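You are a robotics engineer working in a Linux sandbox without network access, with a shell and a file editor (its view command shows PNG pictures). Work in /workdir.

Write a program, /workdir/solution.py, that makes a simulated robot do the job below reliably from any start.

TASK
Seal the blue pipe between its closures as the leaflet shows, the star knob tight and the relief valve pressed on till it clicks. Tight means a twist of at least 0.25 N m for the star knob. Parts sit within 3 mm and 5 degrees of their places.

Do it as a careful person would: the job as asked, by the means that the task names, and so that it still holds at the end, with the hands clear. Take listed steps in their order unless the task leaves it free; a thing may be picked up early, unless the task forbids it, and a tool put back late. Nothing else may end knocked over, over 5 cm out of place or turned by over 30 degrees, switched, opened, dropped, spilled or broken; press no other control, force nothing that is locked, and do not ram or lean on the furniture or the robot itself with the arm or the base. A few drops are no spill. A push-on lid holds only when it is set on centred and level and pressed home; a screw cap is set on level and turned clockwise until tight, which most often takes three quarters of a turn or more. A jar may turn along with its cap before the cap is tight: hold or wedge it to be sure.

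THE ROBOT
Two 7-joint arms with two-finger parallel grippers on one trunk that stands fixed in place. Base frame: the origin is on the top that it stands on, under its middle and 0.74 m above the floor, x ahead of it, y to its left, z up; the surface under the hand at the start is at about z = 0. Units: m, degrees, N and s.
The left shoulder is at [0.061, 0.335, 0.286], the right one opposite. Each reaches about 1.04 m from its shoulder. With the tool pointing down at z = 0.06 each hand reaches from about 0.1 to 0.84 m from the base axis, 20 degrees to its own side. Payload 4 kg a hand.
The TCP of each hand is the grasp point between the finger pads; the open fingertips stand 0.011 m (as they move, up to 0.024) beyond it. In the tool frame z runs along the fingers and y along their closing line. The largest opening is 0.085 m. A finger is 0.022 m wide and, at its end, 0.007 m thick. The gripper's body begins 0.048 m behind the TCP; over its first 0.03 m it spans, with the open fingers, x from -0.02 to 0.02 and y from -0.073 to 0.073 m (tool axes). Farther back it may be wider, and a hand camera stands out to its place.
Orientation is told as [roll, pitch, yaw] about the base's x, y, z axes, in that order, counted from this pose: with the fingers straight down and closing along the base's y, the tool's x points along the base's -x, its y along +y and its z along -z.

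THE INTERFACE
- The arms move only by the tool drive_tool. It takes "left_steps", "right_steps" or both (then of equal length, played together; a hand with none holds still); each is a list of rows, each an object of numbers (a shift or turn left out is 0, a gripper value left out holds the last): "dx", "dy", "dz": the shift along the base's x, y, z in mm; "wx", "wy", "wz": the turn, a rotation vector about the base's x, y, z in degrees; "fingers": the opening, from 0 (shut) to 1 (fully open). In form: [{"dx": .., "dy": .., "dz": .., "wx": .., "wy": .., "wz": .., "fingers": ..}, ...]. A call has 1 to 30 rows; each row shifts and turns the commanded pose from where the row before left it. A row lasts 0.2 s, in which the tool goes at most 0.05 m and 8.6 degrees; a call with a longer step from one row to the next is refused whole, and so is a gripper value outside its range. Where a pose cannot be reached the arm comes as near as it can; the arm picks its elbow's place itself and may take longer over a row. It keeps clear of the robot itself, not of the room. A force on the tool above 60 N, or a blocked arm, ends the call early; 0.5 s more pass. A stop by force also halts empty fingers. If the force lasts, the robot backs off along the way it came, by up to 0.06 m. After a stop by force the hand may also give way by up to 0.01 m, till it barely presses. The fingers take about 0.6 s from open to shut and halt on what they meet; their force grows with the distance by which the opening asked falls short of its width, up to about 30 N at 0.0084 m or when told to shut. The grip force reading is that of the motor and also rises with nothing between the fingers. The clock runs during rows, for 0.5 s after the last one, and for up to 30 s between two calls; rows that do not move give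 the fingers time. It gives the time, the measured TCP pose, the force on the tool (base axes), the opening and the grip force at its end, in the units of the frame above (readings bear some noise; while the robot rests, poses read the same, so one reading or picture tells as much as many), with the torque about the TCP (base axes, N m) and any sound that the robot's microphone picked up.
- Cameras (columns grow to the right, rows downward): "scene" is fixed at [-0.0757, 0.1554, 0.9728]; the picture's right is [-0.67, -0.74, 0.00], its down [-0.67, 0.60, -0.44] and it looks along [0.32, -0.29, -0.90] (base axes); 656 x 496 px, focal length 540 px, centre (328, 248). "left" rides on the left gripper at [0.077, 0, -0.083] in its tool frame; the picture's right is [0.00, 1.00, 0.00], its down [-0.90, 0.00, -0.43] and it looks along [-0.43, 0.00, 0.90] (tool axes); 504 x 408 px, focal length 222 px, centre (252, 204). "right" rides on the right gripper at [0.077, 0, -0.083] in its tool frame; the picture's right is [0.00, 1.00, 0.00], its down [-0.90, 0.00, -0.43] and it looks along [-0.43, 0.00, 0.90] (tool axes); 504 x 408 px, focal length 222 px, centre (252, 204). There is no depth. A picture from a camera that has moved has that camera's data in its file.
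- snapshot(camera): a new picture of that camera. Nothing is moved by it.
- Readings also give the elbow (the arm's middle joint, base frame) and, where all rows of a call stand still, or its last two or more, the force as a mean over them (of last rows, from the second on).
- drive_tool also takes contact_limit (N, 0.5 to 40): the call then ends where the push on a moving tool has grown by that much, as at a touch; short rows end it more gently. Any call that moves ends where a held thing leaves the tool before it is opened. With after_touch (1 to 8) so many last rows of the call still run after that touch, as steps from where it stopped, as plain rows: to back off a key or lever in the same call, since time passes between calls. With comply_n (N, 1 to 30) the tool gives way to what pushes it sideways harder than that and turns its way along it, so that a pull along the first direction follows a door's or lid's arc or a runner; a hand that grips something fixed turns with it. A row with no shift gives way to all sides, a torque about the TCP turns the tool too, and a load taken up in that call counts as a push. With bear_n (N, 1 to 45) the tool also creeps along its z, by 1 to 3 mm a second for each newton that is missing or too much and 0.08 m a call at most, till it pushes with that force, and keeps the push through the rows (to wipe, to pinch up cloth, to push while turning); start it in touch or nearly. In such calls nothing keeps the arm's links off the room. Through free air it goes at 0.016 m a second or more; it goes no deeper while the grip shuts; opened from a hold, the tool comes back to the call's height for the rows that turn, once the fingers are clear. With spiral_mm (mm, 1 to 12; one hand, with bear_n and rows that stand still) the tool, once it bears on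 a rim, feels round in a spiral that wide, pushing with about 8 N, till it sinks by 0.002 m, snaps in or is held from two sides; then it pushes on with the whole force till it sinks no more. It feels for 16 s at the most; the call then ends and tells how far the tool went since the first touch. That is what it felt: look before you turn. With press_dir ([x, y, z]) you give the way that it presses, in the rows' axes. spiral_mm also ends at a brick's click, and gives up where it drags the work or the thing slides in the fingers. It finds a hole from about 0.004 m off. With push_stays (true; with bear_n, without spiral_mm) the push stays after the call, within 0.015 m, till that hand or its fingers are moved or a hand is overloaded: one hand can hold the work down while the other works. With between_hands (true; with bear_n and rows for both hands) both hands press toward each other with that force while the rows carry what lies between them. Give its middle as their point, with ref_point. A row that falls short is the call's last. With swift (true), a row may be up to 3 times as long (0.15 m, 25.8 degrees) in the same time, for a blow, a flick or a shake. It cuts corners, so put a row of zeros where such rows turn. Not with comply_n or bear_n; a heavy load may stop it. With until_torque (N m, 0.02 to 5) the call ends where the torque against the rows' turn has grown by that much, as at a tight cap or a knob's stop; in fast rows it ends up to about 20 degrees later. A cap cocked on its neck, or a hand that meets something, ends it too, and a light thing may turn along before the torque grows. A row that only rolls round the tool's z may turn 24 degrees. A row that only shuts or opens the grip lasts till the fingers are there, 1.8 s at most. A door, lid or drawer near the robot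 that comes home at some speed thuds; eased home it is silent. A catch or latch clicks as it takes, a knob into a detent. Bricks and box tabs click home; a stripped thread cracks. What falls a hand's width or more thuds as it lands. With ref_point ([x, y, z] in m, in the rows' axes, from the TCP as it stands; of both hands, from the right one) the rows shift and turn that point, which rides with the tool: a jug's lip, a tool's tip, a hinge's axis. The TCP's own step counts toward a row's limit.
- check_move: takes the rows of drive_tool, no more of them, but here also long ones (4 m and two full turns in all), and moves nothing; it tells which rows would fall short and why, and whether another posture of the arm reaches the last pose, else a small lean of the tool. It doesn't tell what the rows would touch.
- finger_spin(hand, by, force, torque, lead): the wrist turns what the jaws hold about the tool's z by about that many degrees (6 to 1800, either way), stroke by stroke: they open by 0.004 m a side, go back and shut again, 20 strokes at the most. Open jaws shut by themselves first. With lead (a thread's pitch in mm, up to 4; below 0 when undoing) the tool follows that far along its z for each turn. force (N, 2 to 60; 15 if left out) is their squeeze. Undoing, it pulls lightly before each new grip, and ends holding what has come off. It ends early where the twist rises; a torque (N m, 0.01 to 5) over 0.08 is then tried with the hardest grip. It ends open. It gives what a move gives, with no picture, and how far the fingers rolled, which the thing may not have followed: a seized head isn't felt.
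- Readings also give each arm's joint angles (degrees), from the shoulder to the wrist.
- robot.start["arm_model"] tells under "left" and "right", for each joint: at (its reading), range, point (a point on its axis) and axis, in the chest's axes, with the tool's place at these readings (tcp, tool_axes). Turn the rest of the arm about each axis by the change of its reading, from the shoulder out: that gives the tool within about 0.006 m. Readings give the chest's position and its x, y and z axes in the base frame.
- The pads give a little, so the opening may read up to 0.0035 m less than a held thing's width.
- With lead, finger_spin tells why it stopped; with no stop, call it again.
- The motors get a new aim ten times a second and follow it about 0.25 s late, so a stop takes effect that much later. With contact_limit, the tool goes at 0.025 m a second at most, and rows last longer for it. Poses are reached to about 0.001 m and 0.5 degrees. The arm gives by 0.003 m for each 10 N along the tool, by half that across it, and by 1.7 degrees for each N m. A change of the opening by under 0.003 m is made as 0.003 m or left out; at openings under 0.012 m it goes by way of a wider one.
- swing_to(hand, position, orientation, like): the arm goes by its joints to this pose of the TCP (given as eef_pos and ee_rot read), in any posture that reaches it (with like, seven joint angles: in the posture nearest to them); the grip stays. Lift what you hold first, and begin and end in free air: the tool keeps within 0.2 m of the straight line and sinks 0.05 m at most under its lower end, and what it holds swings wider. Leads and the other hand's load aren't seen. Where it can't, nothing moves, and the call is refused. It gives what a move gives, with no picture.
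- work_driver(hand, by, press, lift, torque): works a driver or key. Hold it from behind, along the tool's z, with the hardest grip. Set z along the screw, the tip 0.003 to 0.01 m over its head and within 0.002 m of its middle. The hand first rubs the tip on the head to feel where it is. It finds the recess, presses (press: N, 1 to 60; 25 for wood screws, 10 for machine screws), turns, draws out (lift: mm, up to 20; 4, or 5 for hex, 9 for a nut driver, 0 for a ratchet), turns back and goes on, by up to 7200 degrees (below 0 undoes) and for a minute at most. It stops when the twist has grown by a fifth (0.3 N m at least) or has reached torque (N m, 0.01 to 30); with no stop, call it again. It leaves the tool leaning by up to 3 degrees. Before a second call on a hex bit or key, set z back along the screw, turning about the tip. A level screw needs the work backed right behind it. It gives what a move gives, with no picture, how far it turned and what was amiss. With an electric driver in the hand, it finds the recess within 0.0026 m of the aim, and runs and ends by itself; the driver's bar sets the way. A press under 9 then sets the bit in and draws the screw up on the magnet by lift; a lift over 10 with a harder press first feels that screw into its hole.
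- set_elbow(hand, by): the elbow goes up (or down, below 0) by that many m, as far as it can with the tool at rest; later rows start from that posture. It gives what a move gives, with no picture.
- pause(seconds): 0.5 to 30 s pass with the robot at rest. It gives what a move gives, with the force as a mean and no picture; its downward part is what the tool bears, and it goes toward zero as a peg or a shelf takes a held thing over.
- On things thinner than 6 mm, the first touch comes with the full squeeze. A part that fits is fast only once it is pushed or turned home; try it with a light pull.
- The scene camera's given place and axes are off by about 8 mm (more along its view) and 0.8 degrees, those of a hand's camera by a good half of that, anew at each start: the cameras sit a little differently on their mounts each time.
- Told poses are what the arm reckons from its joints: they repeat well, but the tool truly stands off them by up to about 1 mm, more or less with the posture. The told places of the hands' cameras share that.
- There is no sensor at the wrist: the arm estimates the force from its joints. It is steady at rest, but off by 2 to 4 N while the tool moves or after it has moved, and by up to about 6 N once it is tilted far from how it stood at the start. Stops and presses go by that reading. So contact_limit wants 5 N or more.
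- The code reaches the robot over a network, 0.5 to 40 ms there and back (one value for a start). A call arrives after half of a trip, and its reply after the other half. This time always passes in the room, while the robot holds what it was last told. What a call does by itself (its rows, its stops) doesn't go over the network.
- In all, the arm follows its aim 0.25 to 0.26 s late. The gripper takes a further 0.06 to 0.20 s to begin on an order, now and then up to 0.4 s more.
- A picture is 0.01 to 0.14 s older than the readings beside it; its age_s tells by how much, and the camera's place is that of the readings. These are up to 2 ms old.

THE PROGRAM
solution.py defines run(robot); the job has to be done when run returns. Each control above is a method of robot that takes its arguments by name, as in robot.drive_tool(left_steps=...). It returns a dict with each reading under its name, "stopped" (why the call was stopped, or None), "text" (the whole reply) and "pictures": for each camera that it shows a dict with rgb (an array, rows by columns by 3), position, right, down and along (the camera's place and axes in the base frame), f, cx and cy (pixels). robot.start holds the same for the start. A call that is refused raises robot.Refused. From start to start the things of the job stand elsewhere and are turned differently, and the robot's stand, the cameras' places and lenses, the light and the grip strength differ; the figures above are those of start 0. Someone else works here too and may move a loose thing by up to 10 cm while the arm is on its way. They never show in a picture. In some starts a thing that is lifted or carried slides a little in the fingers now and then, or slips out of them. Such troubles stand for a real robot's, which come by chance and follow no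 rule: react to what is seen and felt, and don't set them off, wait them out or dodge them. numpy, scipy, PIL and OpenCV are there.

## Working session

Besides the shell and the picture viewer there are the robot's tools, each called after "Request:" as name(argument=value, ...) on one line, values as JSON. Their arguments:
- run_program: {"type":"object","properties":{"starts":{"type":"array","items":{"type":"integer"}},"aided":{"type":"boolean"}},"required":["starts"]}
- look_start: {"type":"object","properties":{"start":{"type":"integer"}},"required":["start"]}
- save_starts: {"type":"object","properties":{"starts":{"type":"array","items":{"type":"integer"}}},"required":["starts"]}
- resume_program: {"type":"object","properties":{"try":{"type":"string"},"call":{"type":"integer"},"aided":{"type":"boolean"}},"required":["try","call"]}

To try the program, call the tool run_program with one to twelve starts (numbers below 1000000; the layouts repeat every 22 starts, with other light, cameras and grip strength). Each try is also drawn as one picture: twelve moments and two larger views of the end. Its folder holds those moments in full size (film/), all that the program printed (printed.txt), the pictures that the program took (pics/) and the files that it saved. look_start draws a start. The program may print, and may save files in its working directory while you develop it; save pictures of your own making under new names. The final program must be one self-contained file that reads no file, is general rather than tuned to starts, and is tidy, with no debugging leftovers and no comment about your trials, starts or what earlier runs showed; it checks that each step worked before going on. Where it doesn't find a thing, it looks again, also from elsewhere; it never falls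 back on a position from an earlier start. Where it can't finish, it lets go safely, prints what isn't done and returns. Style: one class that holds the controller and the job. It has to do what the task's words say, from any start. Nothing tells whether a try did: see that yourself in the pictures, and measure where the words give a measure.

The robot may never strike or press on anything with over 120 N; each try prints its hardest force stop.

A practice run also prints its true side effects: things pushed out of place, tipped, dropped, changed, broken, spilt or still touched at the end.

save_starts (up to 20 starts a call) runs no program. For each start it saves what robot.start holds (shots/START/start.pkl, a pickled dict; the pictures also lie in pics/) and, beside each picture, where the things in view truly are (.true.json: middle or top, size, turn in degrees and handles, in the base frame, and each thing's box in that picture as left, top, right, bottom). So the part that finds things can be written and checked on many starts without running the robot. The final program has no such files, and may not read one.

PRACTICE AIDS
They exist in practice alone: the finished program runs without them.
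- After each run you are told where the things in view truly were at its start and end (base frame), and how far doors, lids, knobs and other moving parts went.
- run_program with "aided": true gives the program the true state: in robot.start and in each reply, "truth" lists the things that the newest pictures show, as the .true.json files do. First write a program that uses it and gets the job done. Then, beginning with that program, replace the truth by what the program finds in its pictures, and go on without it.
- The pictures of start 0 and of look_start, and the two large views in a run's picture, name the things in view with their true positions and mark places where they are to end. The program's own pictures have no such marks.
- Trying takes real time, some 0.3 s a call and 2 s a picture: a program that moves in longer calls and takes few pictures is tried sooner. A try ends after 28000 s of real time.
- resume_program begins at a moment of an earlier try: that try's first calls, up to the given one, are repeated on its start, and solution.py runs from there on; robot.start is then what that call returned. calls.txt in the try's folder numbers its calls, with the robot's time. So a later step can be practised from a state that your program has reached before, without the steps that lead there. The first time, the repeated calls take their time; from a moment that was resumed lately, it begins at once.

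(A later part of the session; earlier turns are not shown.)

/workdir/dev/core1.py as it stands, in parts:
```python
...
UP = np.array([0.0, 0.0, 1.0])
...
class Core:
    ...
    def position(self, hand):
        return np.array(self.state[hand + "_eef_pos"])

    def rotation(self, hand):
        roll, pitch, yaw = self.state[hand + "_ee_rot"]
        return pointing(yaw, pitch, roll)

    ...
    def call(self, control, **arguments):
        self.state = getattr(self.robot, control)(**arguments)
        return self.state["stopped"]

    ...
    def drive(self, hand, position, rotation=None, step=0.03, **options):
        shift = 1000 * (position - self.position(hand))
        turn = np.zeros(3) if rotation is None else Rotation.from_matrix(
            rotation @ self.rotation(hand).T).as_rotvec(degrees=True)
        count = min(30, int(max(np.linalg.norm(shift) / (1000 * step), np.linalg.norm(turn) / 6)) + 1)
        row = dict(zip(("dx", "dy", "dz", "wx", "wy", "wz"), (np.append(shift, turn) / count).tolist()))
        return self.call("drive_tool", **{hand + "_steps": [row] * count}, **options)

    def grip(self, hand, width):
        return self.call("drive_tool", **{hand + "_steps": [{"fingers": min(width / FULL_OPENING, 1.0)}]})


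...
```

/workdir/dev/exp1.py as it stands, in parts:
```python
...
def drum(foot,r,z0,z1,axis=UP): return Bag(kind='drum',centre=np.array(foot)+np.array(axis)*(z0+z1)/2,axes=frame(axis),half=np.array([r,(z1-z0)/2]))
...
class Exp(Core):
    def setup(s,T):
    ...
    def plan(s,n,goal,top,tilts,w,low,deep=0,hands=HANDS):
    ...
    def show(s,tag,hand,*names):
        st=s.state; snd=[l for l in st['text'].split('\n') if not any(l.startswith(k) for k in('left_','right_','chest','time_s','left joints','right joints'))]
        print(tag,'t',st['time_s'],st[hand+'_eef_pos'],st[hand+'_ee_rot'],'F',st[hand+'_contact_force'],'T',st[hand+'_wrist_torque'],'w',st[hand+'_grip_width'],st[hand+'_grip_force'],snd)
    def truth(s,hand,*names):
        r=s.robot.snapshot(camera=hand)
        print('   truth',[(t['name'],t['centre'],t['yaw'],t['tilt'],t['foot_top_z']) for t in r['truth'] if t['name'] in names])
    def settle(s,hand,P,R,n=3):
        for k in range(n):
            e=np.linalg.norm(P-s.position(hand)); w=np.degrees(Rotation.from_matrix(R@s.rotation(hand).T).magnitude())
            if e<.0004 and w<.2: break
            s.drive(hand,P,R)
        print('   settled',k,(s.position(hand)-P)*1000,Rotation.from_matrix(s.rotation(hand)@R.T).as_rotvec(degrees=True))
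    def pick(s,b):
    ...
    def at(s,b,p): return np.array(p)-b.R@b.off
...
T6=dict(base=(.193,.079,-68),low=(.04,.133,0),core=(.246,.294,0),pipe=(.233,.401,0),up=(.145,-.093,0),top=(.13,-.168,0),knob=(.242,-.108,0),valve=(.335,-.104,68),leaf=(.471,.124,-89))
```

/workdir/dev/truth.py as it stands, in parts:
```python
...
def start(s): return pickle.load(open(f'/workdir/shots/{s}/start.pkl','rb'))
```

View /workdir/start0/pics/000_scene.png

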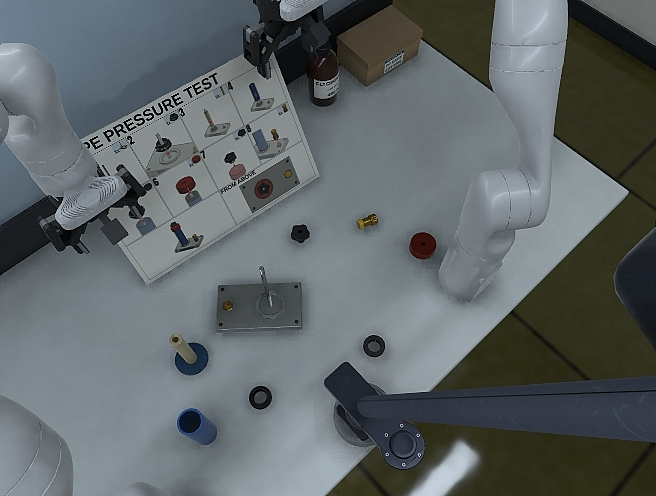

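```bash
cd /workdir && ls runs/007_start6 runs/007_start6/pics | head -80; cat runs/007_start6/printed.txt | cut -c1-330; cat shots/6/pics/000_scene.true.json | head -60
```

```text
runs/007_start6:
calls.txt
film
film.png
pics
printed.txt
solution.py

runs/007_start6/pics:
000_left.json
000_left.png
000_right.json
000_right.png
000_scene.json
000_scene.png
023_right.json
023_right.png
032_right.json
032_right.png
036_right.json
036_right.png
055_right.json
055_right.png
065_right.json
065_right.png
068_right.json
068_right.png
088_right.json
088_right.png
096_right.json
096_right.png
100_right.json
100_right.png
118_right.json
118_right.png
126_right.json
126_right.png
129_right.json
129_right.png
149_left.json
149_left.png
157_left.json
157_left.png
160_left.json
160_left.png
plan low right -30 tot 9.409271049209277 pick 0.0281310174561775 0.048612406793174634 [ 61.618  58.689 -29.723  82.142   1.904  62.368 -53.678] place 0.016844617799928383 0.10544189577247082 [ 42.832  56.515 -30.499  83.605   2.644  64.33  -51.967]
hover t 14.1 [0.0446, 0.135, 0.1023] [0.2, -30.0, -150.2] F [0.2, -0.5, -0.2] T [0.12, -0.01, 0.04] w 0.0504 0.0 []
   settled 2 [-0.211 -0.516 -0.222] [0.225 0.13  0.05 ]
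grip t 18.8 [0.0452, 0.136, 0.0347] [-0.3, -30.1, -149.8] F [1.6, -0.6, 4.2] T [-0.02, 0.01, -0.08] w 0.018 33.7 []
lift t 19.9 [0.043, 0.1347, 0.1013] [0.1, -29.9, -150.1] F [-1.4, -0.2, -0.2] T [-0.12, -0.14, 0.14] w 0.018 32.9 []
over t 25.1 [0.1879, 0.1035, 0.2495] [0.0, -29.9, -164.7] F [-0.1, -1.0, -0.3] T [0.24, 0.04, 0.03] w 0.018 33.5 []
   settled 2 [ 0.471 -0.041 -0.2  ] [ 0.251  0.068 -0.301]
   truth [('pipe seal', [0.185, 0.103, 0.2], 8.0, 0, [0.192, 0.208]), ('pipe seal', [0.145, -0.093, 0.008], -112.0, 180, [0.0, 0.016])]
in t 29.1 [0.1894, 0.1037, 0.2101] [-0.4, -30.2, -164.6] F [0.6, -0.4, 1.3] T [0.11, 0.09, 0.13] w 0.0308 33.7 []
down t 34.9 [0.1895, 0.1032, 0.0893] [-0.7, -30.2, -164.5] F [1.2, 1.0, 1.9] T [-0.14, 0.14, 0.02] w 0.0312 34.1 ["stopped in row 5 (right hand): the force on the tool changed by as much as was asked; the commanded pose now lies on the row's line, as far along as the tool got"]
   settled 2 [-0.029 -0.241  0.4  ] [ 0.026 -0.096  0.25 ]
seat t 38.7 [0.1911, 0.1045, 0.0698] [-0.6, -30.4, -164.4] F [-0.3, 0.5, 1.2] T [0.09, -0.18, 0.09] w 0.0312 33.8 ["stopped in row 5 (right hand): the force on the tool changed by as much as was asked; the commanded pose now lies on the row's line, as far along as the tool got"]
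   foot z [0.185 0.103 0.035]
   truth [('bottom closure', [0.193, 0.079, 0.094], -68.0, 0, [0.0, 0.187]), ('pipe seal', [0.186, 0.104, 0.044], 8.0, 5, [0.034, 0.053]), ('pipe seal', [0.145, -0.093, 0.008], -112.0, 180, [0.0, 0.016])]
back t 41.7 [0.1903, 0.1043, 0.2559] [-0.2, -29.9, -164.8] F [0.0, -0.3, -0.2] T [0.03, -0.21, -0.01] w 0.044 0.0 []
   truth [('bottom closure', [0.193, 0.079, 0.094], -68.0, 0, [0.0, 0.187]), ('pipe seal', [0.186, 0.102, 0.03], 6.0, 7, [0.019, 0.042]), ('pipe seal', [0.145, -0.093, 0.008], -112.0, 180, [0.0, 0.016])]
plan core right -30 tot 9.34308245443637 pick 0.02464196496917019 0.11964097439530105 [ 47.111  58.585 -29.313  57.7    -5.773  65.691 -90.743] place 0.014160081051973843 0.11044537038988567 [ 36.079  45.927 -35.262  87.443  -2.734  65.897 -63.809]
hover t 50.7 [0.2524, 0.2899, 0.2012] [0.4, -30.0, 149.9] F [-0.7, -1.4, 0.9] T [0.16, -0.28, -0.18] w 0.0392 0.1 []
   settled 2 [-0.278  0.371 -0.885] [-0.25  0.26  0.1 ]
grip t 54.9 [0.2529, 0.2904, 0.1321] [0.4, -30.1, 149.9] F [0.2, 0.2, -1.0] T [0.22, -0.03, 0.02] w 0.0209 34.3 []
lift t 56.1 [0.2523, 0.2904, 0.2022] [0.1, -30.0, 149.9] F [1.5, 0.2, -0.4] T [-0.05, 0.19, -0.02] w 0.0209 33.8 []
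over t 59.6 [0.1918, 0.1017, 0.3417] [-0.1, -29.9, -179.9] F [1.4, 2.8, -0.7] T [-0.36, 0.21, 0.22] w 0.0209 34.0 []
   settled 2 [0.824 0.117 0.699] [0.087 0.1   0.05 ]
   truth [('filler core', [0.185, 0.102, 0.25], -89.0, 0, [0.193, 0.307])]
in t 63.0 [0.1913, 0.1013, 0.2989] [0.6, -30.1, 179.7] F [1.4, -1.5, 0.5] T [-0.13, -0.12, 0.03] w 0.0209 34.2 []
down t 69.1 [0.1922, 0.1, 0.161] [0.5, -30.3, 179.9] F [1.2, -5.9, 3.5] T [0.01, 0.01, 0.13] w 0.0209 33.6 []
   settled 2 [ 0.224 -0.383 -1.301] [-0.173 -0.1    0.4  ]
seat t 74.2 [0.1923, 0.1001, 0.1439] [0.3, -30.2, -179.9] F [0.5, -2.0, 0.4] T [0.04, -0.04, 0.06] w 0.0209 34.3 ["stopped in row 12 (right hand): the force on the tool changed by as much as was asked; the commanded pose now lies on the row's line, as far along as the tool got"]
   foot z [0.184 0.1   0.02 ]
   truth [('bottom closure', [0.193, 0.079, 0.094], -68.0, 0, [0.0, 0.187]), ('filler core', [0.185, 0.1, 0.077], -89.0, 0, [0.02, 0.134])]
back t 76.5 [0.1923, 0.1008, 0.2398] [0.3, -30.1, -179.9] F [-0.6, -1.2, -0.8] T [0.07, -0.04, -0.19] w 0.0328 0.0 []
   truth [('bottom closure', [0.193, 0.079, 0.094], -68.0, 0, [0.0, 0.187]), ('filler core', [0.185, 0.1, 0.077], -90.0, 0, [0.02, 0.134])]
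plan pipe right 15 tot 9.254396673535181 pick 0.021608030775958124 0.055488830205253005 [ 78.611  60.186  -0.024  42.963   5.356  62.695 -20.491] place 0.013861144035899924 0.11367201415690611 [ 76.925  21.564  -0.057 115.636   9.085  28.721 -24.412]
hover t 86.2 [0.2315, 0.3976, 0.1941] [0.0, 15.0, -119.9] F [0.2, -0.3, 0.7] T [0.22, -0.1, 0.06] w 0.0581 0.0 []
   settled 2 [-0.357 -0.709 -0.428] [-0.366 -0.235  0.097]
grip t 90.9 [0.2308, 0.3971, 0.1245] [0.3, 14.9, -120.2] F [-0.6, 1.4, 0.1] T [-0.12, -0.06, 0.02] w 0.0392 33.4 []
lift t 92.1 [0.2311, 0.3973, 0.1941] [-0.2, 14.9, -119.8] F [-1.0, -0.1, 0.2] T [0.07, -0.19, -0.02] w 0.0392 33.3 []
over t 95.4 [0.1814, 0.0986, 0.3414] [-0.2, 14.8, -120.2] F [-0.4, 1.8, -0.4] T [-0.11, 0.17, 0.01] w 0.0392 34.0 []
   settled 2 [-0.     0.442  0.301] [-0.26   0.15  -0.177]
   truth [('test pipe', [0.183, 0.102, 0.252], 28.0, 0, [0.192, 0.313])]
in t 98.8 [0.1813, 0.0979, 0.2994] [0.0, 15.1, -119.7] F [0.6, 0.6, 2.4] T [-0.13, 0.25, 0.12] w 0.0392 33.9 []
down t 104.7 [0.1813, 0.098, 0.1677] [0.6, 14.8, -120.0] F [0.7, 0.6, 0.6] T [0.21, 0.02, 0.0] w 0.0392 33.7 []
   settled 2 [-0.5    0.342  0.601] [-0.231 -0.202  0.346]
seat t 109.2 [0.1814, 0.0984, 0.1575] [0.9, 14.8, -119.4] F [0.2, 1.3, 0.7] T [-0.11, -0.12, -0.12] w 0.0392 33.8 ["stopped in row 9 (right hand): the force on the tool changed by as much as was asked; the commanded pose now lies on the row's line, as far along as the tool got"]
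   foot z [0.185 0.101 0.033]
   truth [('bottom closure', [0.193, 0.079, 0.094], -68.0, 0, [0.0, 0.187]), ('test pipe', [0.184, 0.101, 0.093], 28.0, 1, [0.033, 0.154])]
back t 111.3 [0.1812, 0.0977, 0.2453] [0.2, 14.8, -120.0] F [-0.4, 1.2, 0.2] T [0.12, -0.08, 0.04] w 0.0524 0.1 []
   truth [('bottom closure', [0.193, 0.079, 0.094], -68.0, 0, [0.0, 0.187]), ('test pipe', [0.184, 0.099, 0.088], 28.0, 0, [0.028, 0.148])]
plan up right -30 tot 10.054719151528218 pick 0.025122736167011054 0.034192470043243335 [ 60.371  42.589   0.053 115.701  -9.808  51.225  -7.164] place 0.02143070683958214 0.11392470534460364 [ 56.664  37.959   0.022  87.226 -25.759  74.072 -45.222]
hover t 116.2 [0.1477, -0.0899, 0.1052] [0.1, -30.2, -135.0] F [1.0, 1.3, 0.7] T [-0.14, 0.12, 0.11] w 0.0583 0.0 []
   settled 2 [-0.564 -0.264  0.741] [0.325 0.043 0.05 ]
grip t 121.0 [0.1485, -0.0888, 0.0372] [-0.4, -30.0, -134.9] F [0.1, -0.1, 7.3] T [0.05, -0.15, 0.12] w 0.0231 32.1 []
lift t 122.1 [0.1476, -0.0909, 0.1047] [0.2, -29.8, -135.1] F [0.3, 0.6, -0.3] T [-0.07, -0.07, 0.15] w 0.0231 32.3 []
over t 126.8 [0.1884, 0.1019, 0.2525] [0.2, -29.9, 179.8] F [1.3, 0.2, -0.5] T [0.03, 0.12, 0.07] w 0.0231 32.1 []
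   settled 2 [-0.244  0.152  0.004] [ 0.087  0.    -0.05 ]
   truth [('pipe seal', [0.185, 0.099, 0.028], 5.0, 0, [0.02, 0.036]), ('pipe seal', [0.183, 0.102, 0.2], -159.0, 178, [0.191, 0.209])]
in t 130.1 [0.1892, 0.1009, 0.2116] [-0.4, -30.1, -179.4] F [0.8, 0.0, 1.8] T [0.01, 0.0, -0.04] w 0.0381 33.8 []
down t 131.5 [0.1894, 0.1012, 0.1897] [-0.4, -30.2, -179.9] F [0.2, -0.2, 2.4] T [0.06, -0.11, 0.15] w 0.0387 33.8 []
   settled 2 [ 0.356 -0.748 -0.296] [-0.001  0.2   -0.1  ]
seat t 136.2 [0.1891, 0.1023, 0.1768] [-0.3, -30.1, -179.8] F [0.7, -0.2, 1.5] T [-0.01, 0.05, 0.18] w 0.0387 33.2 ["stopped in row 10 (right hand): the force on the tool changed by as much as was asked; the commanded pose now lies on the row's line, as far along as the tool got"]
   foot z [0.184 0.102 0.14 ]
   truth [('bottom closure', [0.193, 0.079, 0.094], -68.0, 0, [0.0, 0.187]), ('pipe seal', [0.185, 0.099, 0.028], 5.0, 1, [0.02, 0.036]), ('pipe seal', [0.185, 0.102, 0.148], -164.0, 179, [0.14, 0.157])]
back t 138.3 [0.1895, 0.1021, 0.2442] [-0.4, -29.9, -179.8] F [0.2, 0.4, -1.2] T [0.02, -0.04, 0.05] w 0.0524 0.0 []
   truth [('bottom closure', [0.193, 0.079, 0.094], -68.0, 0, [0.0, 0.187]), ('pipe seal', [0.185, 0.099, 0.028], 5.0, 0, [0.02, 0.036]), ('pipe seal', [0.185, 0.1, 0.148], -164.0, 180, [0.14, 0.156])]
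plan top left 0 tot 11.004579982029702 pick 0.024992693203090777 0.059661325385830126 [ 81.844  46.092  -0.021  94.422   0.025  39.49  143.137] place 0.025314784791480055 0.10432434688944453 [ 61.391   5.426   0.111 130.182  -0.009  44.397 148.74 ]
hover t 154.2 [0.1297, -0.1687, 0.0956] [-0.1, -0.1, -45.2] F [3.2, 0.5, -0.7] T [0.01, 0.52, 0.08] w 0.0704 0.1 []
   settled 2 [0.4   0.8   0.229] [-0.211 -0.213  0.4  ]
grip t 159.2 [0.1305, -0.1675, 0.026] [0.0, -0.4, -44.6] F [1.4, -2.1, 1.6] T [0.36, 0.41, 0.12] w 0.0513 33.8 []
lift t 160.3 [0.1297, -0.1682, 0.0955] [0.1, 0.2, -45.1] F [3.2, -2.5, -2.2] T [0.41, 0.49, -0.01] w 0.0513 33.9 []
over t 162.9 [0.1836, 0.1024, 0.2418] [-0.2, -0.1, -30.1] F [0.7, -1.5, -0.6] T [0.36, 0.02, 0.0] w 0.0513 33.8 []
   settled 2 [-0.904  0.702  0.   ] [-0.446  0.027 -0.003]
   truth [('top closure', [0.182, 0.103, 0.202], -89.0, 1, [0.192, 0.212])]
in t 166.4 [0.1833, 0.1018, 0.2087] [0.0, -0.4, -30.0] F [-0.9, -1.4, -1.5] T [0.09, -0.09, 0.09] w 0.0513 33.7 ["stopped in row 1 (left hand): the force on the tool changed by as much as was asked; the commanded pose now lies on the row's line, as far along as the tool got"]
down t 167.5 [0.1844, 0.1006, 0.2069] [-0.2, -0.8, -29.9] F [1.0, -3.4, 0.2] T [0.55, 0.24, 0.0] w 0.0513 33.8 ["stopped in row 1 (left hand): the force on the tool changed by as much as was asked; the commanded pose now lies on the row's line, as far along as the tool got"]
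   settled 2 [ 0.596 -0.698  0.5  ] [-0.201 -0.346 -0.3  ]
seat t 171.9 [0.1853, 0.1027, 0.1779] [0.4, -0.7, -30.2] F [2.5, -1.9, 1.1] T [0.35, 0.1, 0.04] w 0.0513 33.4 ["stopped in row 9 (left hand): the force on the tool changed by as much as was asked; the commanded pose now lies on the row's line, as far along as the tool got"]
   foot z [0.186 0.103 0.152]
   truth [('bottom closure', [0.195, 0.083, 0.094], -64.0, 0, [0.0, 0.187]), ('top closure', [0.185, 0.103, 0.162], -88.0, 0, [0.152, 0.172])]
back t 174.1 [0.185, 0.103, 0.2381] [-0.1, -0.3, -30.2] F [1.9, -2.1, -0.5] T [0.36, 0.34, -0.07] w 0.0645 0.0 []
   truth [('bottom closure', [0.195, 0.083, 0.094], -64.0, 0, [0.0, 0.187]), ('top closure', [0.185, 0.103, 0.162], -88.0, 0, [0.152, 0.172])]
{"time_s": 0.0, "things": [{"name": "bottom closure", "centre": [0.193, 0.079, 0.094], "size": [0.16, 0.09, 0.187], "yaw": -68.0, "tilt": 0, "foot_top_z": [0.0, 0.187], "box": [309, 234, 390, 299]}, {"name": "pipe seal", "centre": [0.04, 0.133, 0.008], "size": [0.04, 0.04, 0.016], "yaw": 25.0, "tilt": 0, "foot_top_z": [0.0, 0.016], "box": [275, 294, 294, 313]}, {"name": "filler core", "centre": [0.246, 0.294, 0.065], "size": [0.021, 0.021, 0.114], "yaw": -119.0, "tilt": 0, "foot_top_z": [0.008, 0.122], "box": [287, 167, 300, 200]}, {"name": "test pipe", "centre": [0.233, 0.401, 0.06], "size": [0.04, 0.04, 0.12], "yaw": 28.0, "tilt": 0, "foot_top_z": [0.0, 0.12], "box": [243, 139, 268, 182]}, {"name": "pipe seal", "centre": [0.145, -0.093, 0.008], "size": [0.04, 0.04, 0.016], "yaw": -112.0, "tilt": 180, "foot_top_z": [0.0, 0.016], "box": [387, 327, 407, 347]}, {"name": "top closure", "centre": [0.13, -0.168, 0.01], "size": [0.052, 0.052, 0.02], "yaw": -104.0, "tilt": 0, "foot_top_z": [0.0, 0.02], "box": [407, 353, 434, 380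]}, {"name": "star knob", "centre": [0.242, -0.108, 0.012], "size": [0.037, 0.035, 0.023], "yaw": -99.0, "tilt": 0, "foot_top_z": [0.0, 0.023], "box": [421, 298, 440, 316]}, {"name": "relief valve", "centre": [0.335, -0.104, 0.011], "size": [0.022, 0.022, 0.04], "yaw": 68.0, "tilt": 90, "foot_top_z": [0.0, 0.022], "box": [445, 266, 463, 286]}, {"name": "leaflet", "centre": [0.471, 0.124, 0.133], "size": [0.42, 0.193, 0.265], "yaw": -89.0, "tilt": 0, "foot_top_z": [0.0, 0.265], "box": [319, 36, 529, 258]}, {"name": "reagent bottle", "centre": [0.59, -0.34, 0.078], "size": [0.072, 0.072, 0.156], "yaw": -105.0, "tilt": 0, "foot_top_z": [0.0, 0.156], "box": [589, 229, 656, 278]}, {"name": "core peg", "centre": [0.246, 0.294, 0.016], "size": [0.06, 0.06, 0.032], "yaw": -119.0, "tilt": 0, "foot_top_z": [0.0, 0.032], "box": [283, 185, 308, 209]}]}
```

```bash
cd /workdir && tail -8 runs/007_start6/calls.txt | cut -c1-250; python3 -c "
import pickle
s=pickle.load(open('shots/6/start.pkl','rb'))
print(s.keys()); print(s['arm_model']); print(s['text'][:1500])"
```

```text
127 168.2 s drive_tool
128 168.9 s drive_tool
129 169.7 s drive_tool
130 171.9 s drive_tool
131 172.0 s snapshot
132 172.9 s drive_tool
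133 174.1 s drive_tool
134 174.1 s snapshot
dict_keys(['stopped', 'text', 'time_s', 'left_eef_pos', 'left_ee_rot', 'left_contact_force', 'left_wrist_torque', 'left_grip_width', 'left_grip_force', 'left_joint angles', 'left_elbow', 'right_eef_pos', 'right_ee_rot', 'right_contact_force', 'right_wrist_torque', 'right_grip_width', 'right_grip_force', 'right_joint angles', 'right_elbow', 'chest position', 'chest axes', 'pictures', 'arm_model'])
{'left': {'at': [-50.4, 38.2, -90.91, 93.76, 38.24, 87.57, 137.39], 'range': [[-175.0, 175.0], [-126.0, 126.0], [-175.0, 175.0], [2.0, 145.0], [-175.0, 175.0], [-117.0, 117.0], [-175.0, 175.0]], 'point': [[0.06, 0.33, -0.1283], [0.0559, 0.3334, 0.0], [0.1339, 0.4377, 0.1654], [0.2135, 0.5342, 0.3347], [0.3634, 0.3893, 0.3299], [0.4412, 0.3175, 0.3255], [0.4412, 0.3173, 0.158]], 'axis': [[0.0, 0.0, -1.0], [-0.7705, 0.6374, 0.0], [0.3941, 0.4765, 0.7859], [0.5131, 0.5954, -0.6183], [0.735, -0.6768, -0.0418], [0.6774, 0.7357, 0.0001], [0.0006, -0.0004, -1.0]], 'slides': [False, False, False, False, False, False, False], 'tcp': [0.4413, 0.3173, 0.016], 'tool_axes': [[-1.0, 0.0004, -0.0006], [0.0004, 1.0, -0.0004], [0.0006, -0.0004, -1.0]]}, 'right': {'at': [17.63, 27.17, -23.87, 85.38, 11.4, 69.81, 136.95], 'range': [[-175.0, 175.0], [-126.0, 126.0], [-175.0, 175.0], [2.0, 145.0], [-175.0, 175.0], [-117.0, 117.0], [-175.0, 175.0]], 'point': [[0.06, -0.33, -0.1283], [0.0616, -0.3351, 0.0], [0.1551, -0.3121, 0.1872], [0.2427, -0.2781, 0.3755], [0.3817, -0.1396, 0.3049], [0.4542, -0.0716, 0.2684], [0.4543, -0.0715, 0.1009]], 'axis': [[0.0, 0.0, 1.0], [-0.3029, 0.953, 0.0], [-0.4352, -0.1383, -0.8896], [-0.6201, 0.7625, 0.1848], [-0.6857, -0.6411, 0.3446], [-0.6832, 0.7302, -0.0008], [-0.0009, 0.0003, 1.0]], 'slides': [False, False, False, False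, False, False, False], 'tcp': [0.4544, -0.0716, -0.0411], 'tool_axes': [[-1.0, -0.0008, -0.0009], [-0.0008, 1.0, -0.0003], [0.0009, -0.0003, -1.0]]}}
time_s: 0.0
left_eef_pos: [0.4414, 0.3171, 0.3015]
left_ee_rot: [0.0, 0.0, 0.0]
left_contact_force: [0.0, 0.0, 0.0]
left_wrist_torque: [0.0, 0.0, 0.0]
left_grip_width: 0.0851
left_grip_force: 0.0
left_joint angles: [-50.4, 38.2, -90.9, 93.8, 38.2, 87.6, 137.4]
left_elbow: [0.2141, 0.534, 0.6201]
right_eef_pos: [0.4545, -0.0716, 0.2446]
right_ee_rot: [0.0, -0.1, 0.0]
right_contact_force: [0.0, 0.0, 0.0]
right_wrist_torque: [0.0, 0.0, 0.0]
right_grip_width: 0.0851
right_grip_force: 0.1
right_joint angles: [17.6, 27.2, -23.9, 85.4, 11.4, 69.8, 137.0]
right_elbow: [0.2429, -0.278, 0.661]
chest position: [0.0, 0.0001, 0.2856]
chest axes: [[1.0, -0.0002, 0.0], [0.0002, 1.0, 0.0], [0.0, 0.0, 1.0]]
```

```bash
cd /workdir && python3 - <<'E'
import pickle
s=pickle.load(open('shots/6/start.pkl','rb'))
open('dev/am6.py','w').write("AM6=%r\n"%s['arm_model'])
E
cat > dev/job2.py <<'E'
def run(robot):
    np.set_printoptions(precision=4,suppress=True,linewidth=200)
    robot.start['arm_model']=AM6
    s=Exp(robot); T=dict(T6); T['base']=(.195,.083,-64); s.setup(T); s.rod=np.array([.1845,.1040,0])
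    for n in('low','core','pipe','up','top'): del s.things[n]
    s.things['stack']=[drum(s.rod,.026,0,.172)]
    for cam in('left','right','scene'): s.truth(cam,'bottom closure','top closure')
    b=s.plan('knob',s.rod+UP*.172,.187,[0],.037,.009,0); s.pick(b); h=b.hand
    s.settle(h,s.at(b,s.rod+UP*.192),b.R); s.truth(h,'star knob')
    s.drive(h,s.at(b,s.rod+UP*.17),b.R,step=.001,contact_limit=6); s.show('in',h); print('   foot z',s.position(h)+s.rotation(h)@b.off)
    s.truth(h,'star knob','bottom closure','top closure')
    for k in range(5):
        s.call('finger_spin',hand=h,by=720,lead=1.25,torque=0.35); s.show('spin',h); s.truth(h,'star knob','bottom closure','top closure')
        if s.state['stopped']: break
E
cat dev/core1.py dev/exp1.py dev/am6.py dev/job2.py > solution.py
```

```text
(no output)
```

Request:
resume_program(try="007_start6", call=133, aided=true)

```text
start 6: the program ran to its end; ended at 392 s after 25 calls; force stops 0; side effects: none; picture: runs/008_start6/film.png
truly, at the start (base frame, m): bottom closure middle [0.193, 0.079, 0.094], turned -68.0 degrees; pipe seal middle [0.04, 0.133, 0.008], turned 25.0 degrees; filler core middle [0.246, 0.294, 0.065], turned -119.0 degrees; test pipe middle [0.233, 0.401, 0.06], turned 28.0 degrees; pipe seal middle [0.145, -0.093, 0.008], turned -112.0 degrees; top closure middle [0.13, -0.168, 0.01], turned -104.0 degrees; star knob middle [0.242, -0.108, 0.012], turned -99.0 degrees; relief valve middle [0.335, -0.104, 0.011], turned 68.0 degrees; leaflet middle [0.471, 0.124, 0.133], turned -89.0 degrees; reagent bottle middle [0.59, -0.34, 0.078], turned -105.0 degrees; core peg middle [0.246, 0.294, 0.016], turned -119.0 degrees
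truly, at the end (base frame, m): bottom closure middle [0.195, 0.084, 0.094], turned -64.0 degrees; pipe seal middle [0.186, 0.103, 0.028], turned 8.0 degrees; test pipe middle [0.186, 0.103, 0.088], turned 31.0 degrees; top closure middle [0.185, 0.104, 0.162], turned -88.0 degrees; star knob middle [0.186, 0.103, 0.183], turned -125.0 degrees; relief valve middle [0.335, -0.104, 0.011], turned 68.0 degrees; core peg middle [0.246, 0.294, 0.016], turned -119.0 degrees; leaflet middle [0.471, 0.124, 0.133], turned -89.0 degrees
0015] [0. 0. 0.]
grip t 181.7 [0.2418, -0.1079, 0.0319] [-0.1, 0.0, -30.0] F [-2.4, -2.1, 1.1] T [0.39, -0.19, 0.18] w 0.0356 34.0 []
lift t 182.9 [0.242, -0.1079, 0.1021] [-0.1, 0.0, -30.0] F [-1.8, -3.2, 0.4] T [0.53, -0.15, -0.01] w 0.0356 34.1 []
over t 185.3 [0.1842, 0.1046, 0.2489] [-0.1, 0.0, -30.0] F [1.1, -1.1, -0.4] T [0.18, 0.3, 0.11] w 0.0356 34.7 []
   settled 2 [-0.0267  0.9538 -0.3999] [-0.  0.  0.]
   truth [('star knob', [0.185, 0.105, 0.203], -99.0, 1, [0.191, 0.215])]
in t 191.2 [0.1856, 0.1035, 0.2113] [-0.2, -0.2, -30.1] F [1.3, -3.7, 2.6] T [0.22, 0.01, 0.12] w 0.0356 33.8 ["stopped in row 16 (left hand): the force on the tool changed by as much as was asked; the commanded pose now lies on the row's line, as far along as the tool got"]
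   foot z [0.1858 0.1032 0.1794]
   truth [('bottom closure', [0.195, 0.083, 0.094], -64.0, 0, [0.0, 0.187]), ('top closure', [0.185, 0.104, 0.162], -88.0, 0, [0.152, 0.172]), ('star knob', [0.186, 0.103, 0.191], -100.0, 0, [0.179, 0.202])]
spin t 250.5 [0.1857, 0.1033, 0.2085] [0.0, 0.0, -30.2] F [-0.3, 0.1, 1.4] T [0.09, -0.05, 0.12] w 0.0532 0.1 ['fingers rolled: 720.0', 'strokes: 5']
   truth [('bottom closure', [0.195, 0.084, 0.094], -64.0, 0, [0.0, 0.187]), ('top closure', [0.185, 0.104, 0.162], -88.0, 0, [0.152, 0.172]), ('star knob', [0.186, 0.103, 0.188], -101.0, 0, [0.177, 0.2])]
spin t 310.0 [0.1857, 0.1033, 0.2065] [0.3, 0.7, -30.6] F [2.4, 0.3, 1.2] T [0.08, 0.57, 0.12] w 0.0524 0.0 ['fingers rolled: 720.0', 'strokes: 5']
   truth [('bottom closure', [0.195, 0.084, 0.094], -64.0, 0, [0.0, 0.187]), ('top closure', [0.185, 0.104, 0.162], -88.0, 0, [0.152, 0.172]), ('star knob', [0.186, 0.103, 0.186], -102.0, 0, [0.174, 0.197])]
spin t 370.6 [0.1855, 0.1034, 0.2046] [0.3, 0.9, -30.4] F [1.5, -2.4, 0.7] T [0.37, 0.32, 0.19] w 0.0524 0.1 ['fingers rolled: 720.0', 'strokes: 5']
   truth [('bottom closure', [0.195, 0.084, 0.094], -64.0, 0, [0.0, 0.187]), ('top closure', [0.185, 0.104, 0.162], -88.0, 0, [0.152, 0.172]), ('star knob', [0.186, 0.103, 0.183], -102.0, 0, [0.172, 0.195])]
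spin t 392.4 [0.1856, 0.1036, 0.2046] [-0.2, -0.4, 128.1] F [0.1, -0.9, 1.3] T [0.29, 0.11, 0.14] w 0.0524 0.0 ['fingers rolled: 11.0', 'strokes: 2', 'stopped: the twist at the wrist rose to the torque asked for']
   truth [('bottom closure', [0.195, 0.084, 0.094], -64.0, 0, [0.0, 0.187]), ('top closure', [0.185, 0.104, 0.162], -88.0, 0, [0.152, 0.172]), ('star knob', [0.186, 0.103, 0.183], -125.0, 0, [0.172, 0.195])]
```

```bash
cd /workdir && cat runs/008_start6/printed.txt | cut -c1-300 | head -12; ls runs/008_start6/pics; cat runs/008_start6/calls.txt | tail -30
```

```text
   truth [('bottom closure', [0.195, 0.083, 0.094], -64.0, 0, [0.0, 0.187]), ('top closure', [0.185, 0.103, 0.162], -88.0, 0, [0.152, 0.172])]
   truth [('bottom closure', [0.195, 0.083, 0.094], -64.0, 0, [0.0, 0.187]), ('top closure', [0.185, 0.103, 0.162], -88.0, 0, [0.152, 0.172])]
   truth [('bottom closure', [0.195, 0.083, 0.094], -64.0, 0, [0.0, 0.187]), ('top closure', [0.185, 0.103, 0.162], -88.0, 0, [0.152, 0.172])]
plan knob left 0 tot 11.215273210744067 pick 0.024395075813473707 0.08312443359552651 [ 67.2734  42.999   -0.0226 100.3847   0.0274  36.6205 142.7028] place 0.03624421664812388 0.12118073445811967 [ 61.0111   1.3858   0.1357 126.5257   0.0023  52.0927 149.1357]
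hover t 178.4 [0.2421, -0.1083, 0.1016] [0.0, 0.0, -30.0] F [-0.4, -0.4, 1.0] T [0.21, 0.03, 0.1] w 0.0557 0.0 []
   settled 1 [-0.2     0.2    -0.0015] [0. 0. 0.]
grip t 181.7 [0.2418, -0.1079, 0.0319] [-0.1, 0.0, -30.0] F [-2.4, -2.1, 1.1] T [0.39, -0.19, 0.18] w 0.0356 34.0 []
lift t 182.9 [0.242, -0.1079, 0.1021] [-0.1, 0.0, -30.0] F [-1.8, -3.2, 0.4] T [0.53, -0.15, -0.01] w 0.0356 34.1 []
over t 185.3 [0.1842, 0.1046, 0.2489] [-0.1, 0.0, -30.0] F [1.1, -1.1, -0.4] T [0.18, 0.3, 0.11] w 0.0356 34.7 []
   settled 2 [-0.0267  0.9538 -0.3999] [-0.  0.  0.]
   truth [('star knob', [0.185, 0.105, 0.203], -99.0, 1, [0.191, 0.215])]
in t 191.2 [0.1856, 0.1035, 0.2113] [-0.2, -0.2, -30.1] F [1.3, -3.7, 2.6] T [0.22, 0.01, 0.12] w 0.0356 33.8 ["stopped in row 16 (left hand): the force on the tool changed by as much as was asked; the commanded pose now lies on the row's line, as far along as the tool got"]
161_left.json
161_left.png
162_right.json
162_right.png
163_scene.json
163_scene.png
176_left.json
176_left.png
178_left.json
178_left.png
181_left.json
181_left.png
184_left.json
184_left.png
187_left.json
187_left.png
190_left.json
190_left.png
129 169.7 s drive_tool
130 171.9 s drive_tool
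131 172.0 s snapshot
132 172.9 s drive_tool
133 174.1 s drive_tool
134 174.1 s snapshot
135 174.1 s snapshot
136 174.2 s snapshot
137 175.2 s drive_tool
138 176.2 s swing_to
139 178.4 s swing_to
140 179.4 s drive_tool
141 180.1 s drive_tool
142 181.7 s drive_tool
143 182.9 s drive_tool
144 185.3 s swing_to
145 186.0 s drive_tool
146 186.8 s drive_tool
147 187.5 s drive_tool
148 187.5 s snapshot
149 191.2 s drive_tool
150 191.3 s snapshot
151 250.5 s finger_spin
152 250.5 s snapshot
153 310.0 s finger_spin
154 310.0 s snapshot
155 370.6 s finger_spin
156 370.6 s snapshot
157 392.4 s finger_spin
158 392.4 s snapshot
```

View /workdir/runs/008_start6/film.png

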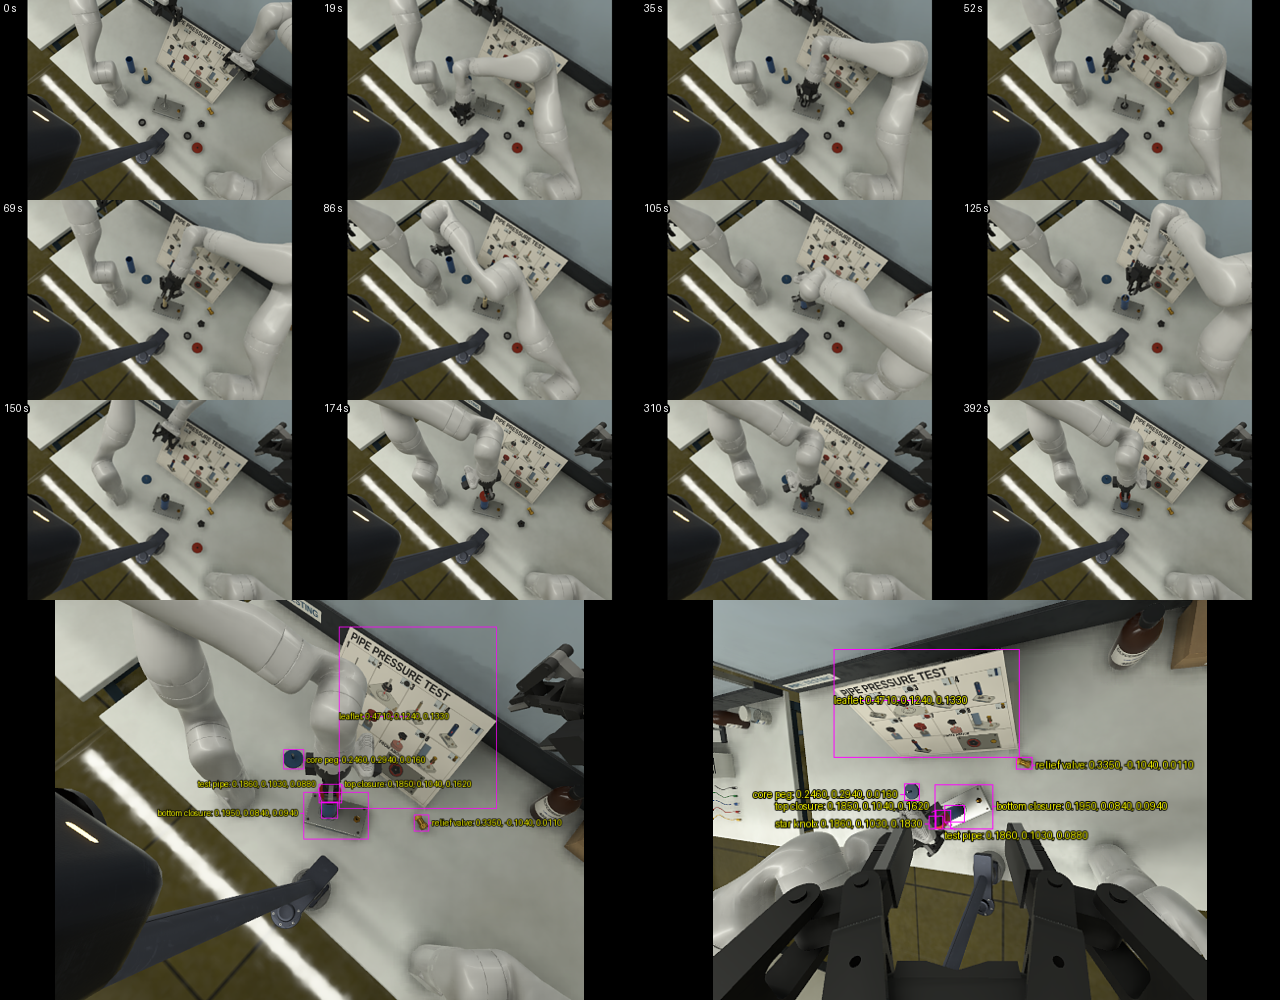

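```bash
cd /workdir && cat > dev/job2.py <<'E'
def run(robot):
    np.set_printoptions(precision=4,suppress=True,linewidth=200)
    robot.start['arm_model']=AM6
    s=Exp(robot); h='left'
    s.show('start',h); print(s.state['left_joint angles'])
    s.call('drive_tool',left_steps=[{'wz':20}]*5); s.show('back',h); print(s.state['left_joint angles'])
    s.grip(h,0); s.show('grip',h); s.truth(h,'star knob','bottom closure','top closure')
    for k in range(14):
        s.call('drive_tool',left_steps=[{'wz':-3}]*2+[{}]*3); s.show('turn',h); s.truth(h,'star knob','bottom closure','top closure')
    s.grip(h,0.055); s.show('open',h); s.truth(h,'star knob','bottom closure','top closure')
E
cat dev/core1.py dev/exp1.py dev/am6.py dev/job2.py > solution.py
```

```text
(no output)
```

Request:
resume_program(try="008_start6", call=155, aided=true)

```text
start 6: the program ran to its end; ended at 400 s after 33 calls; force stops 0; side effects: none; picture: runs/009_start6/film.png
truly, at the start (base frame, m): bottom closure middle [0.193, 0.079, 0.094], turned -68.0 degrees; pipe seal middle [0.04, 0.133, 0.008], turned 25.0 degrees; filler core middle [0.246, 0.294, 0.065], turned -119.0 degrees; test pipe middle [0.233, 0.401, 0.06], turned 28.0 degrees; pipe seal middle [0.145, -0.093, 0.008], turned -112.0 degrees; top closure middle [0.13, -0.168, 0.01], turned -104.0 degrees; star knob middle [0.242, -0.108, 0.012], turned -99.0 degrees; relief valve middle [0.335, -0.104, 0.011], turned 68.0 degrees; leaflet middle [0.471, 0.124, 0.133], turned -89.0 degrees; reagent bottle middle [0.59, -0.34, 0.078], turned -105.0 degrees; core peg middle [0.246, 0.294, 0.016], turned -119.0 degrees
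truly, at the end (base frame, m): bottom closure middle [0.192, 0.083, 0.094], turned -72.0 degrees; pipe seal middle [0.185, 0.104, 0.028], turned 0.0 degrees; test pipe middle [0.185, 0.103, 0.088], turned 23.0 degrees; top closure middle [0.185, 0.104, 0.162], turned -96.0 degrees; star knob middle [0.185, 0.104, 0.183], turned -155.0 degrees; relief valve middle [0.335, -0.104, 0.011], turned 68.0 degrees; core peg middle [0.246, 0.294, 0.016], turned -119.0 degrees; leaflet middle [0.471, 0.124, 0.133], turned -89.0 degrees
1.4, -0.1, 4.6] T [0.18, 0.06, 0.32] w 0.0367 34.1 []
   truth [('bottom closure', [0.195, 0.084, 0.094], -65.0, 0, [0.0, 0.187]), ('top closure', [0.185, 0.104, 0.162], -89.0, 0, [0.152, 0.172]), ('star knob', [0.185, 0.103, 0.183], -136.0, 0, [0.172, 0.195])]
turn t 388.7 [0.1856, 0.1035, 0.204] [0.2, 0.7, 15.5] F [-0.2, -1.3, 3.4] T [0.37, 0.09, 0.2] w 0.0363 33.6 []
   truth [('bottom closure', [0.195, 0.084, 0.094], -65.0, 0, [0.0, 0.187]), ('top closure', [0.185, 0.104, 0.162], -89.0, 0, [0.152, 0.172]), ('star knob', [0.185, 0.103, 0.183], -136.0, 0, [0.172, 0.195])]
turn t 390.3 [0.1856, 0.1034, 0.204] [0.4, 0.7, 9.5] F [-1.3, 0.7, 8.1] T [0.39, 0.05, 0.27] w 0.0356 33.9 []
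   truth [('bottom closure', [0.195, 0.084, 0.094], -65.0, 0, [0.0, 0.187]), ('top closure', [0.185, 0.104, 0.162], -89.0, 0, [0.152, 0.172]), ('star knob', [0.185, 0.104, 0.183], -136.0, 0, [0.172, 0.195])]
turn t 391.9 [0.1857, 0.1034, 0.2037] [0.2, 0.6, 4.3] F [1.6, -4.2, 0.3] T [0.27, 0.31, 0.54] w 0.0352 33.7 []
   truth [('bottom closure', [0.195, 0.084, 0.094], -65.0, 0, [0.0, 0.187]), ('top closure', [0.185, 0.104, 0.162], -89.0, 0, [0.152, 0.172]), ('star knob', [0.185, 0.104, 0.183], -139.0, 0, [0.172, 0.195])]
turn t 393.4 [0.1851, 0.1041, 0.2038] [0.2, 0.6, -1.7] F [0.7, -1.6, 1.7] T [0.01, 0.28, 0.94] w 0.0352 33.5 []
   truth [('bottom closure', [0.193, 0.084, 0.094], -67.0, 0, [0.0, 0.187]), ('top closure', [0.184, 0.104, 0.162], -91.0, 0, [0.152, 0.172]), ('star knob', [0.185, 0.104, 0.183], -144.0, 0, [0.172, 0.195])]
turn t 395.8 [0.1853, 0.1042, 0.2038] [0.1, 0.6, -8.2] F [1.8, -3.0, 2.1] T [0.53, 0.43, 0.05] w 0.0356 33.5 []
   truth [('bottom closure', [0.193, 0.084, 0.094], -68.0, 0, [0.0, 0.187]), ('top closure', [0.184, 0.105, 0.162], -92.0, 0, [0.152, 0.172]), ('star knob', [0.185, 0.104, 0.183], -150.0, 0, [0.172, 0.195])]
turn t 397.3 [0.1854, 0.1039, 0.2038] [0.1, 0.5, -13.9] F [1.8, -2.6, -2.8] T [0.21, 0.13, 0.63] w 0.0356 33.3 []
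   truth [('bottom closure', [0.192, 0.083, 0.094], -72.0, 0, [0.0, 0.187]), ('top closure', [0.184, 0.104, 0.162], -96.0, 0, [0.152, 0.172]), ('star knob', [0.185, 0.104, 0.183], -155.0, 0, [0.172, 0.195])]
open t 399.7 [0.1857, 0.1036, 0.2033] [0.3, 0.8, -14.7] F [1.3, -2.0, 1.7] T [0.33, 0.23, 0.03] w 0.0557 0.0 []
   truth [('bottom closure', [0.192, 0.083, 0.094], -72.0, 0, [0.0, 0.187]), ('top closure', [0.185, 0.104, 0.162], -96.0, 0, [0.152, 0.172]), ('star knob', [0.185, 0.104, 0.183], -155.0, 0, [0.172, 0.195])]
```

```bash
cd /workdir && cat $(ls -d runs/* | tail -1)/printed.txt | cut -c1-260
```

```text
start t 370.6 [0.1852, 0.1035, 0.2044] [0.3, 0.9, -30.4] F [1.5, -2.4, 0.7] T [0.37, 0.32, 0.19] w 0.0524 0.1 ['fingers rolled: 720.0', 'strokes: 5']
[25.2, 3.7, -36.9, 124.7, 2.6, 53.2, 146.9]
back t 372.9 [0.1852, 0.1036, 0.2039] [0.6, 0.7, 69.5] F [-0.9, -0.9, 2.1] T [0.2, -0.11, 0.1] w 0.0524 0.0 []
[40.0, 2.1, -20.2, 125.9, -0.2, 52.1, 50.4]
grip t 374.5 [0.1859, 0.1034, 0.2039] [0.4, 0.7, 69.6] F [1.3, -1.5, 1.9] T [0.23, -0.3, 0.16] w 0.0363 33.3 []
   truth [('bottom closure', [0.195, 0.084, 0.094], -64.0, 0, [0.0, 0.187]), ('top closure', [0.185, 0.104, 0.162], -88.0, 0, [0.152, 0.172]), ('star knob', [0.186, 0.103, 0.183], -102.0, 0, [0.172, 0.195])]
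turn t 376.1 [0.1859, 0.1034, 0.2039] [0.4, 0.7, 63.5] F [4.2, -3.1, 0.3] T [0.2, 0.38, 0.09] w 0.0363 33.7 []
   truth [('bottom closure', [0.195, 0.084, 0.094], -64.0, 0, [0.0, 0.187]), ('top closure', [0.185, 0.104, 0.162], -88.0, 0, [0.152, 0.172]), ('star knob', [0.186, 0.103, 0.183], -108.0, 0, [0.172, 0.195])]
turn t 377.6 [0.1859, 0.1034, 0.2039] [0.4, 0.7, 57.8] F [1.6, -6.0, -1.2] T [0.68, 0.02, 0.1] w 0.0363 33.7 []
   truth [('bottom closure', [0.195, 0.084, 0.094], -64.0, 0, [0.0, 0.187]), ('top closure', [0.185, 0.104, 0.162], -88.0, 0, [0.152, 0.172]), ('star knob', [0.186, 0.103, 0.183], -114.0, 0, [0.172, 0.195])]
turn t 379.2 [0.1859, 0.1034, 0.2039] [0.4, 0.7, 51.8] F [1.9, -2.7, 1.3] T [0.16, -0.08, 0.28] w 0.0363 33.7 []
   truth [('bottom closure', [0.195, 0.084, 0.094], -64.0, 0, [0.0, 0.187]), ('top closure', [0.185, 0.104, 0.162], -88.0, 0, [0.152, 0.172]), ('star knob', [0.186, 0.103, 0.183], -120.0, 0, [0.172, 0.195])]
turn t 380.8 [0.1859, 0.1034, 0.2038] [0.3, 0.7, 45.9] F [2.8, -6.5, 1.6] T [0.52, 0.05, 0.22] w 0.0363 33.8 []
   truth [('bottom closure', [0.195, 0.084, 0.094], -64.0, 0, [0.0, 0.187]), ('top closure', [0.185, 0.104, 0.162], -88.0, 0, [0.152, 0.172]), ('star knob', [0.186, 0.103, 0.183], -126.0, 0, [0.172, 0.195])]
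turn t 382.4 [0.1855, 0.1035, 0.2037] [0.1, 0.8, 40.0] F [3.3, -3.5, 1.4] T [0.45, 0.22, 0.34] w 0.0363 33.5 []
   truth [('bottom closure', [0.195, 0.084, 0.094], -65.0, 0, [0.0, 0.187]), ('top closure', [0.185, 0.104, 0.162], -89.0, 0, [0.152, 0.172]), ('star knob', [0.186, 0.103, 0.183], -131.0, 0, [0.172, 0.195])]
turn t 384.0 [0.1859, 0.1037, 0.2037] [0.2, 0.8, 33.8] F [1.3, -4.3, 0.4] T [0.38, 0.17, 0.31] w 0.0367 33.8 []
   truth [('bottom closure', [0.195, 0.084, 0.094], -65.0, 0, [0.0, 0.187]), ('top closure', [0.185, 0.104, 0.162], -89.0, 0, [0.152, 0.172]), ('star knob', [0.185, 0.103, 0.183], -135.0, 0, [0.172, 0.195])]
turn t 385.5 [0.1857, 0.1037, 0.2037] [0.1, 0.7, 27.9] F [4.0, -1.6, 0.6] T [0.53, 0.25, 0.28] w 0.0367 34.1 []
   truth [('bottom closure', [0.195, 0.084, 0.094], -65.0, 0, [0.0, 0.187]), ('top closure', [0.185, 0.104, 0.162], -89.0, 0, [0.152, 0.172]), ('star knob', [0.185, 0.103, 0.183], -136.0, 0, [0.172, 0.195])]
turn t 387.1 [0.1853, 0.1035, 0.2039] [0.2, 0.7, 21.5] F [-1.4, -0.1, 4.6] T [0.18, 0.06, 0.32] w 0.0367 34.1 []
   truth [('bottom closure', [0.195, 0.084, 0.094], -65.0, 0, [0.0, 0.187]), ('top closure', [0.185, 0.104, 0.162], -89.0, 0, [0.152, 0.172]), ('star knob', [0.185, 0.103, 0.183], -136.0, 0, [0.172, 0.195])]
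turn t 388.7 [0.1856, 0.1035, 0.204] [0.2, 0.7, 15.5] F [-0.2, -1.3, 3.4] T [0.37, 0.09, 0.2] w 0.0363 33.6 []
   truth [('bottom closure', [0.195, 0.084, 0.094], -65.0, 0, [0.0, 0.187]), ('top closure', [0.185, 0.104, 0.162], -89.0, 0, [0.152, 0.172]), ('star knob', [0.185, 0.103, 0.183], -136.0, 0, [0.172, 0.195])]
turn t 390.3 [0.1856, 0.1034, 0.204] [0.4, 0.7, 9.5] F [-1.3, 0.7, 8.1] T [0.39, 0.05, 0.27] w 0.0356 33.9 []
   truth [('bottom closure', [0.195, 0.084, 0.094], -65.0, 0, [0.0, 0.187]), ('top closure', [0.185, 0.104, 0.162], -89.0, 0, [0.152, 0.172]), ('star knob', [0.185, 0.104, 0.183], -136.0, 0, [0.172, 0.195])]
turn t 391.9 [0.1857, 0.1034, 0.2037] [0.2, 0.6, 4.3] F [1.6, -4.2, 0.3] T [0.27, 0.31, 0.54] w 0.0352 33.7 []
   truth [('bottom closure', [0.195, 0.084, 0.094], -65.0, 0, [0.0, 0.187]), ('top closure', [0.185, 0.104, 0.162], -89.0, 0, [0.152, 0.172]), ('star knob', [0.185, 0.104, 0.183], -139.0, 0, [0.172, 0.195])]
turn t 393.4 [0.1851, 0.1041, 0.2038] [0.2, 0.6, -1.7] F [0.7, -1.6, 1.7] T [0.01, 0.28, 0.94] w 0.0352 33.5 []
   truth [('bottom closure', [0.193, 0.084, 0.094], -67.0, 0, [0.0, 0.187]), ('top closure', [0.184, 0.104, 0.162], -91.0, 0, [0.152, 0.172]), ('star knob', [0.185, 0.104, 0.183], -144.0, 0, [0.172, 0.195])]
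turn t 395.8 [0.1853, 0.1042, 0.2038] [0.1, 0.6, -8.2] F [1.8, -3.0, 2.1] T [0.53, 0.43, 0.05] w 0.0356 33.5 []
   truth [('bottom closure', [0.193, 0.084, 0.094], -68.0, 0, [0.0, 0.187]), ('top closure', [0.184, 0.105, 0.162], -92.0, 0, [0.152, 0.172]), ('star knob', [0.185, 0.104, 0.183], -150.0, 0, [0.172, 0.195])]
turn t 397.3 [0.1854, 0.1039, 0.2038] [0.1, 0.5, -13.9] F [1.8, -2.6, -2.8] T [0.21, 0.13, 0.63] w 0.0356 33.3 []
   truth [('bottom closure', [0.192, 0.083, 0.094], -72.0, 0, [0.0, 0.187]), ('top closure', [0.184, 0.104, 0.162], -96.0, 0, [0.152, 0.172]), ('star knob', [0.185, 0.104, 0.183], -155.0, 0, [0.172, 0.195])]
open t 399.7 [0.1857, 0.1036, 0.2033] [0.3, 0.8, -14.7] F [1.3, -2.0, 1.7] T [0.33, 0.23, 0.03] w 0.0557 0.0 []
   truth [('bottom closure', [0.192, 0.083, 0.094], -72.0, 0, [0.0, 0.187]), ('top closure', [0.185, 0.104, 0.162], -96.0, 0, [0.152, 0.172]), ('star knob', [0.185, 0.104, 0.183], -155.0, 0, [0.172, 0.195])]
```

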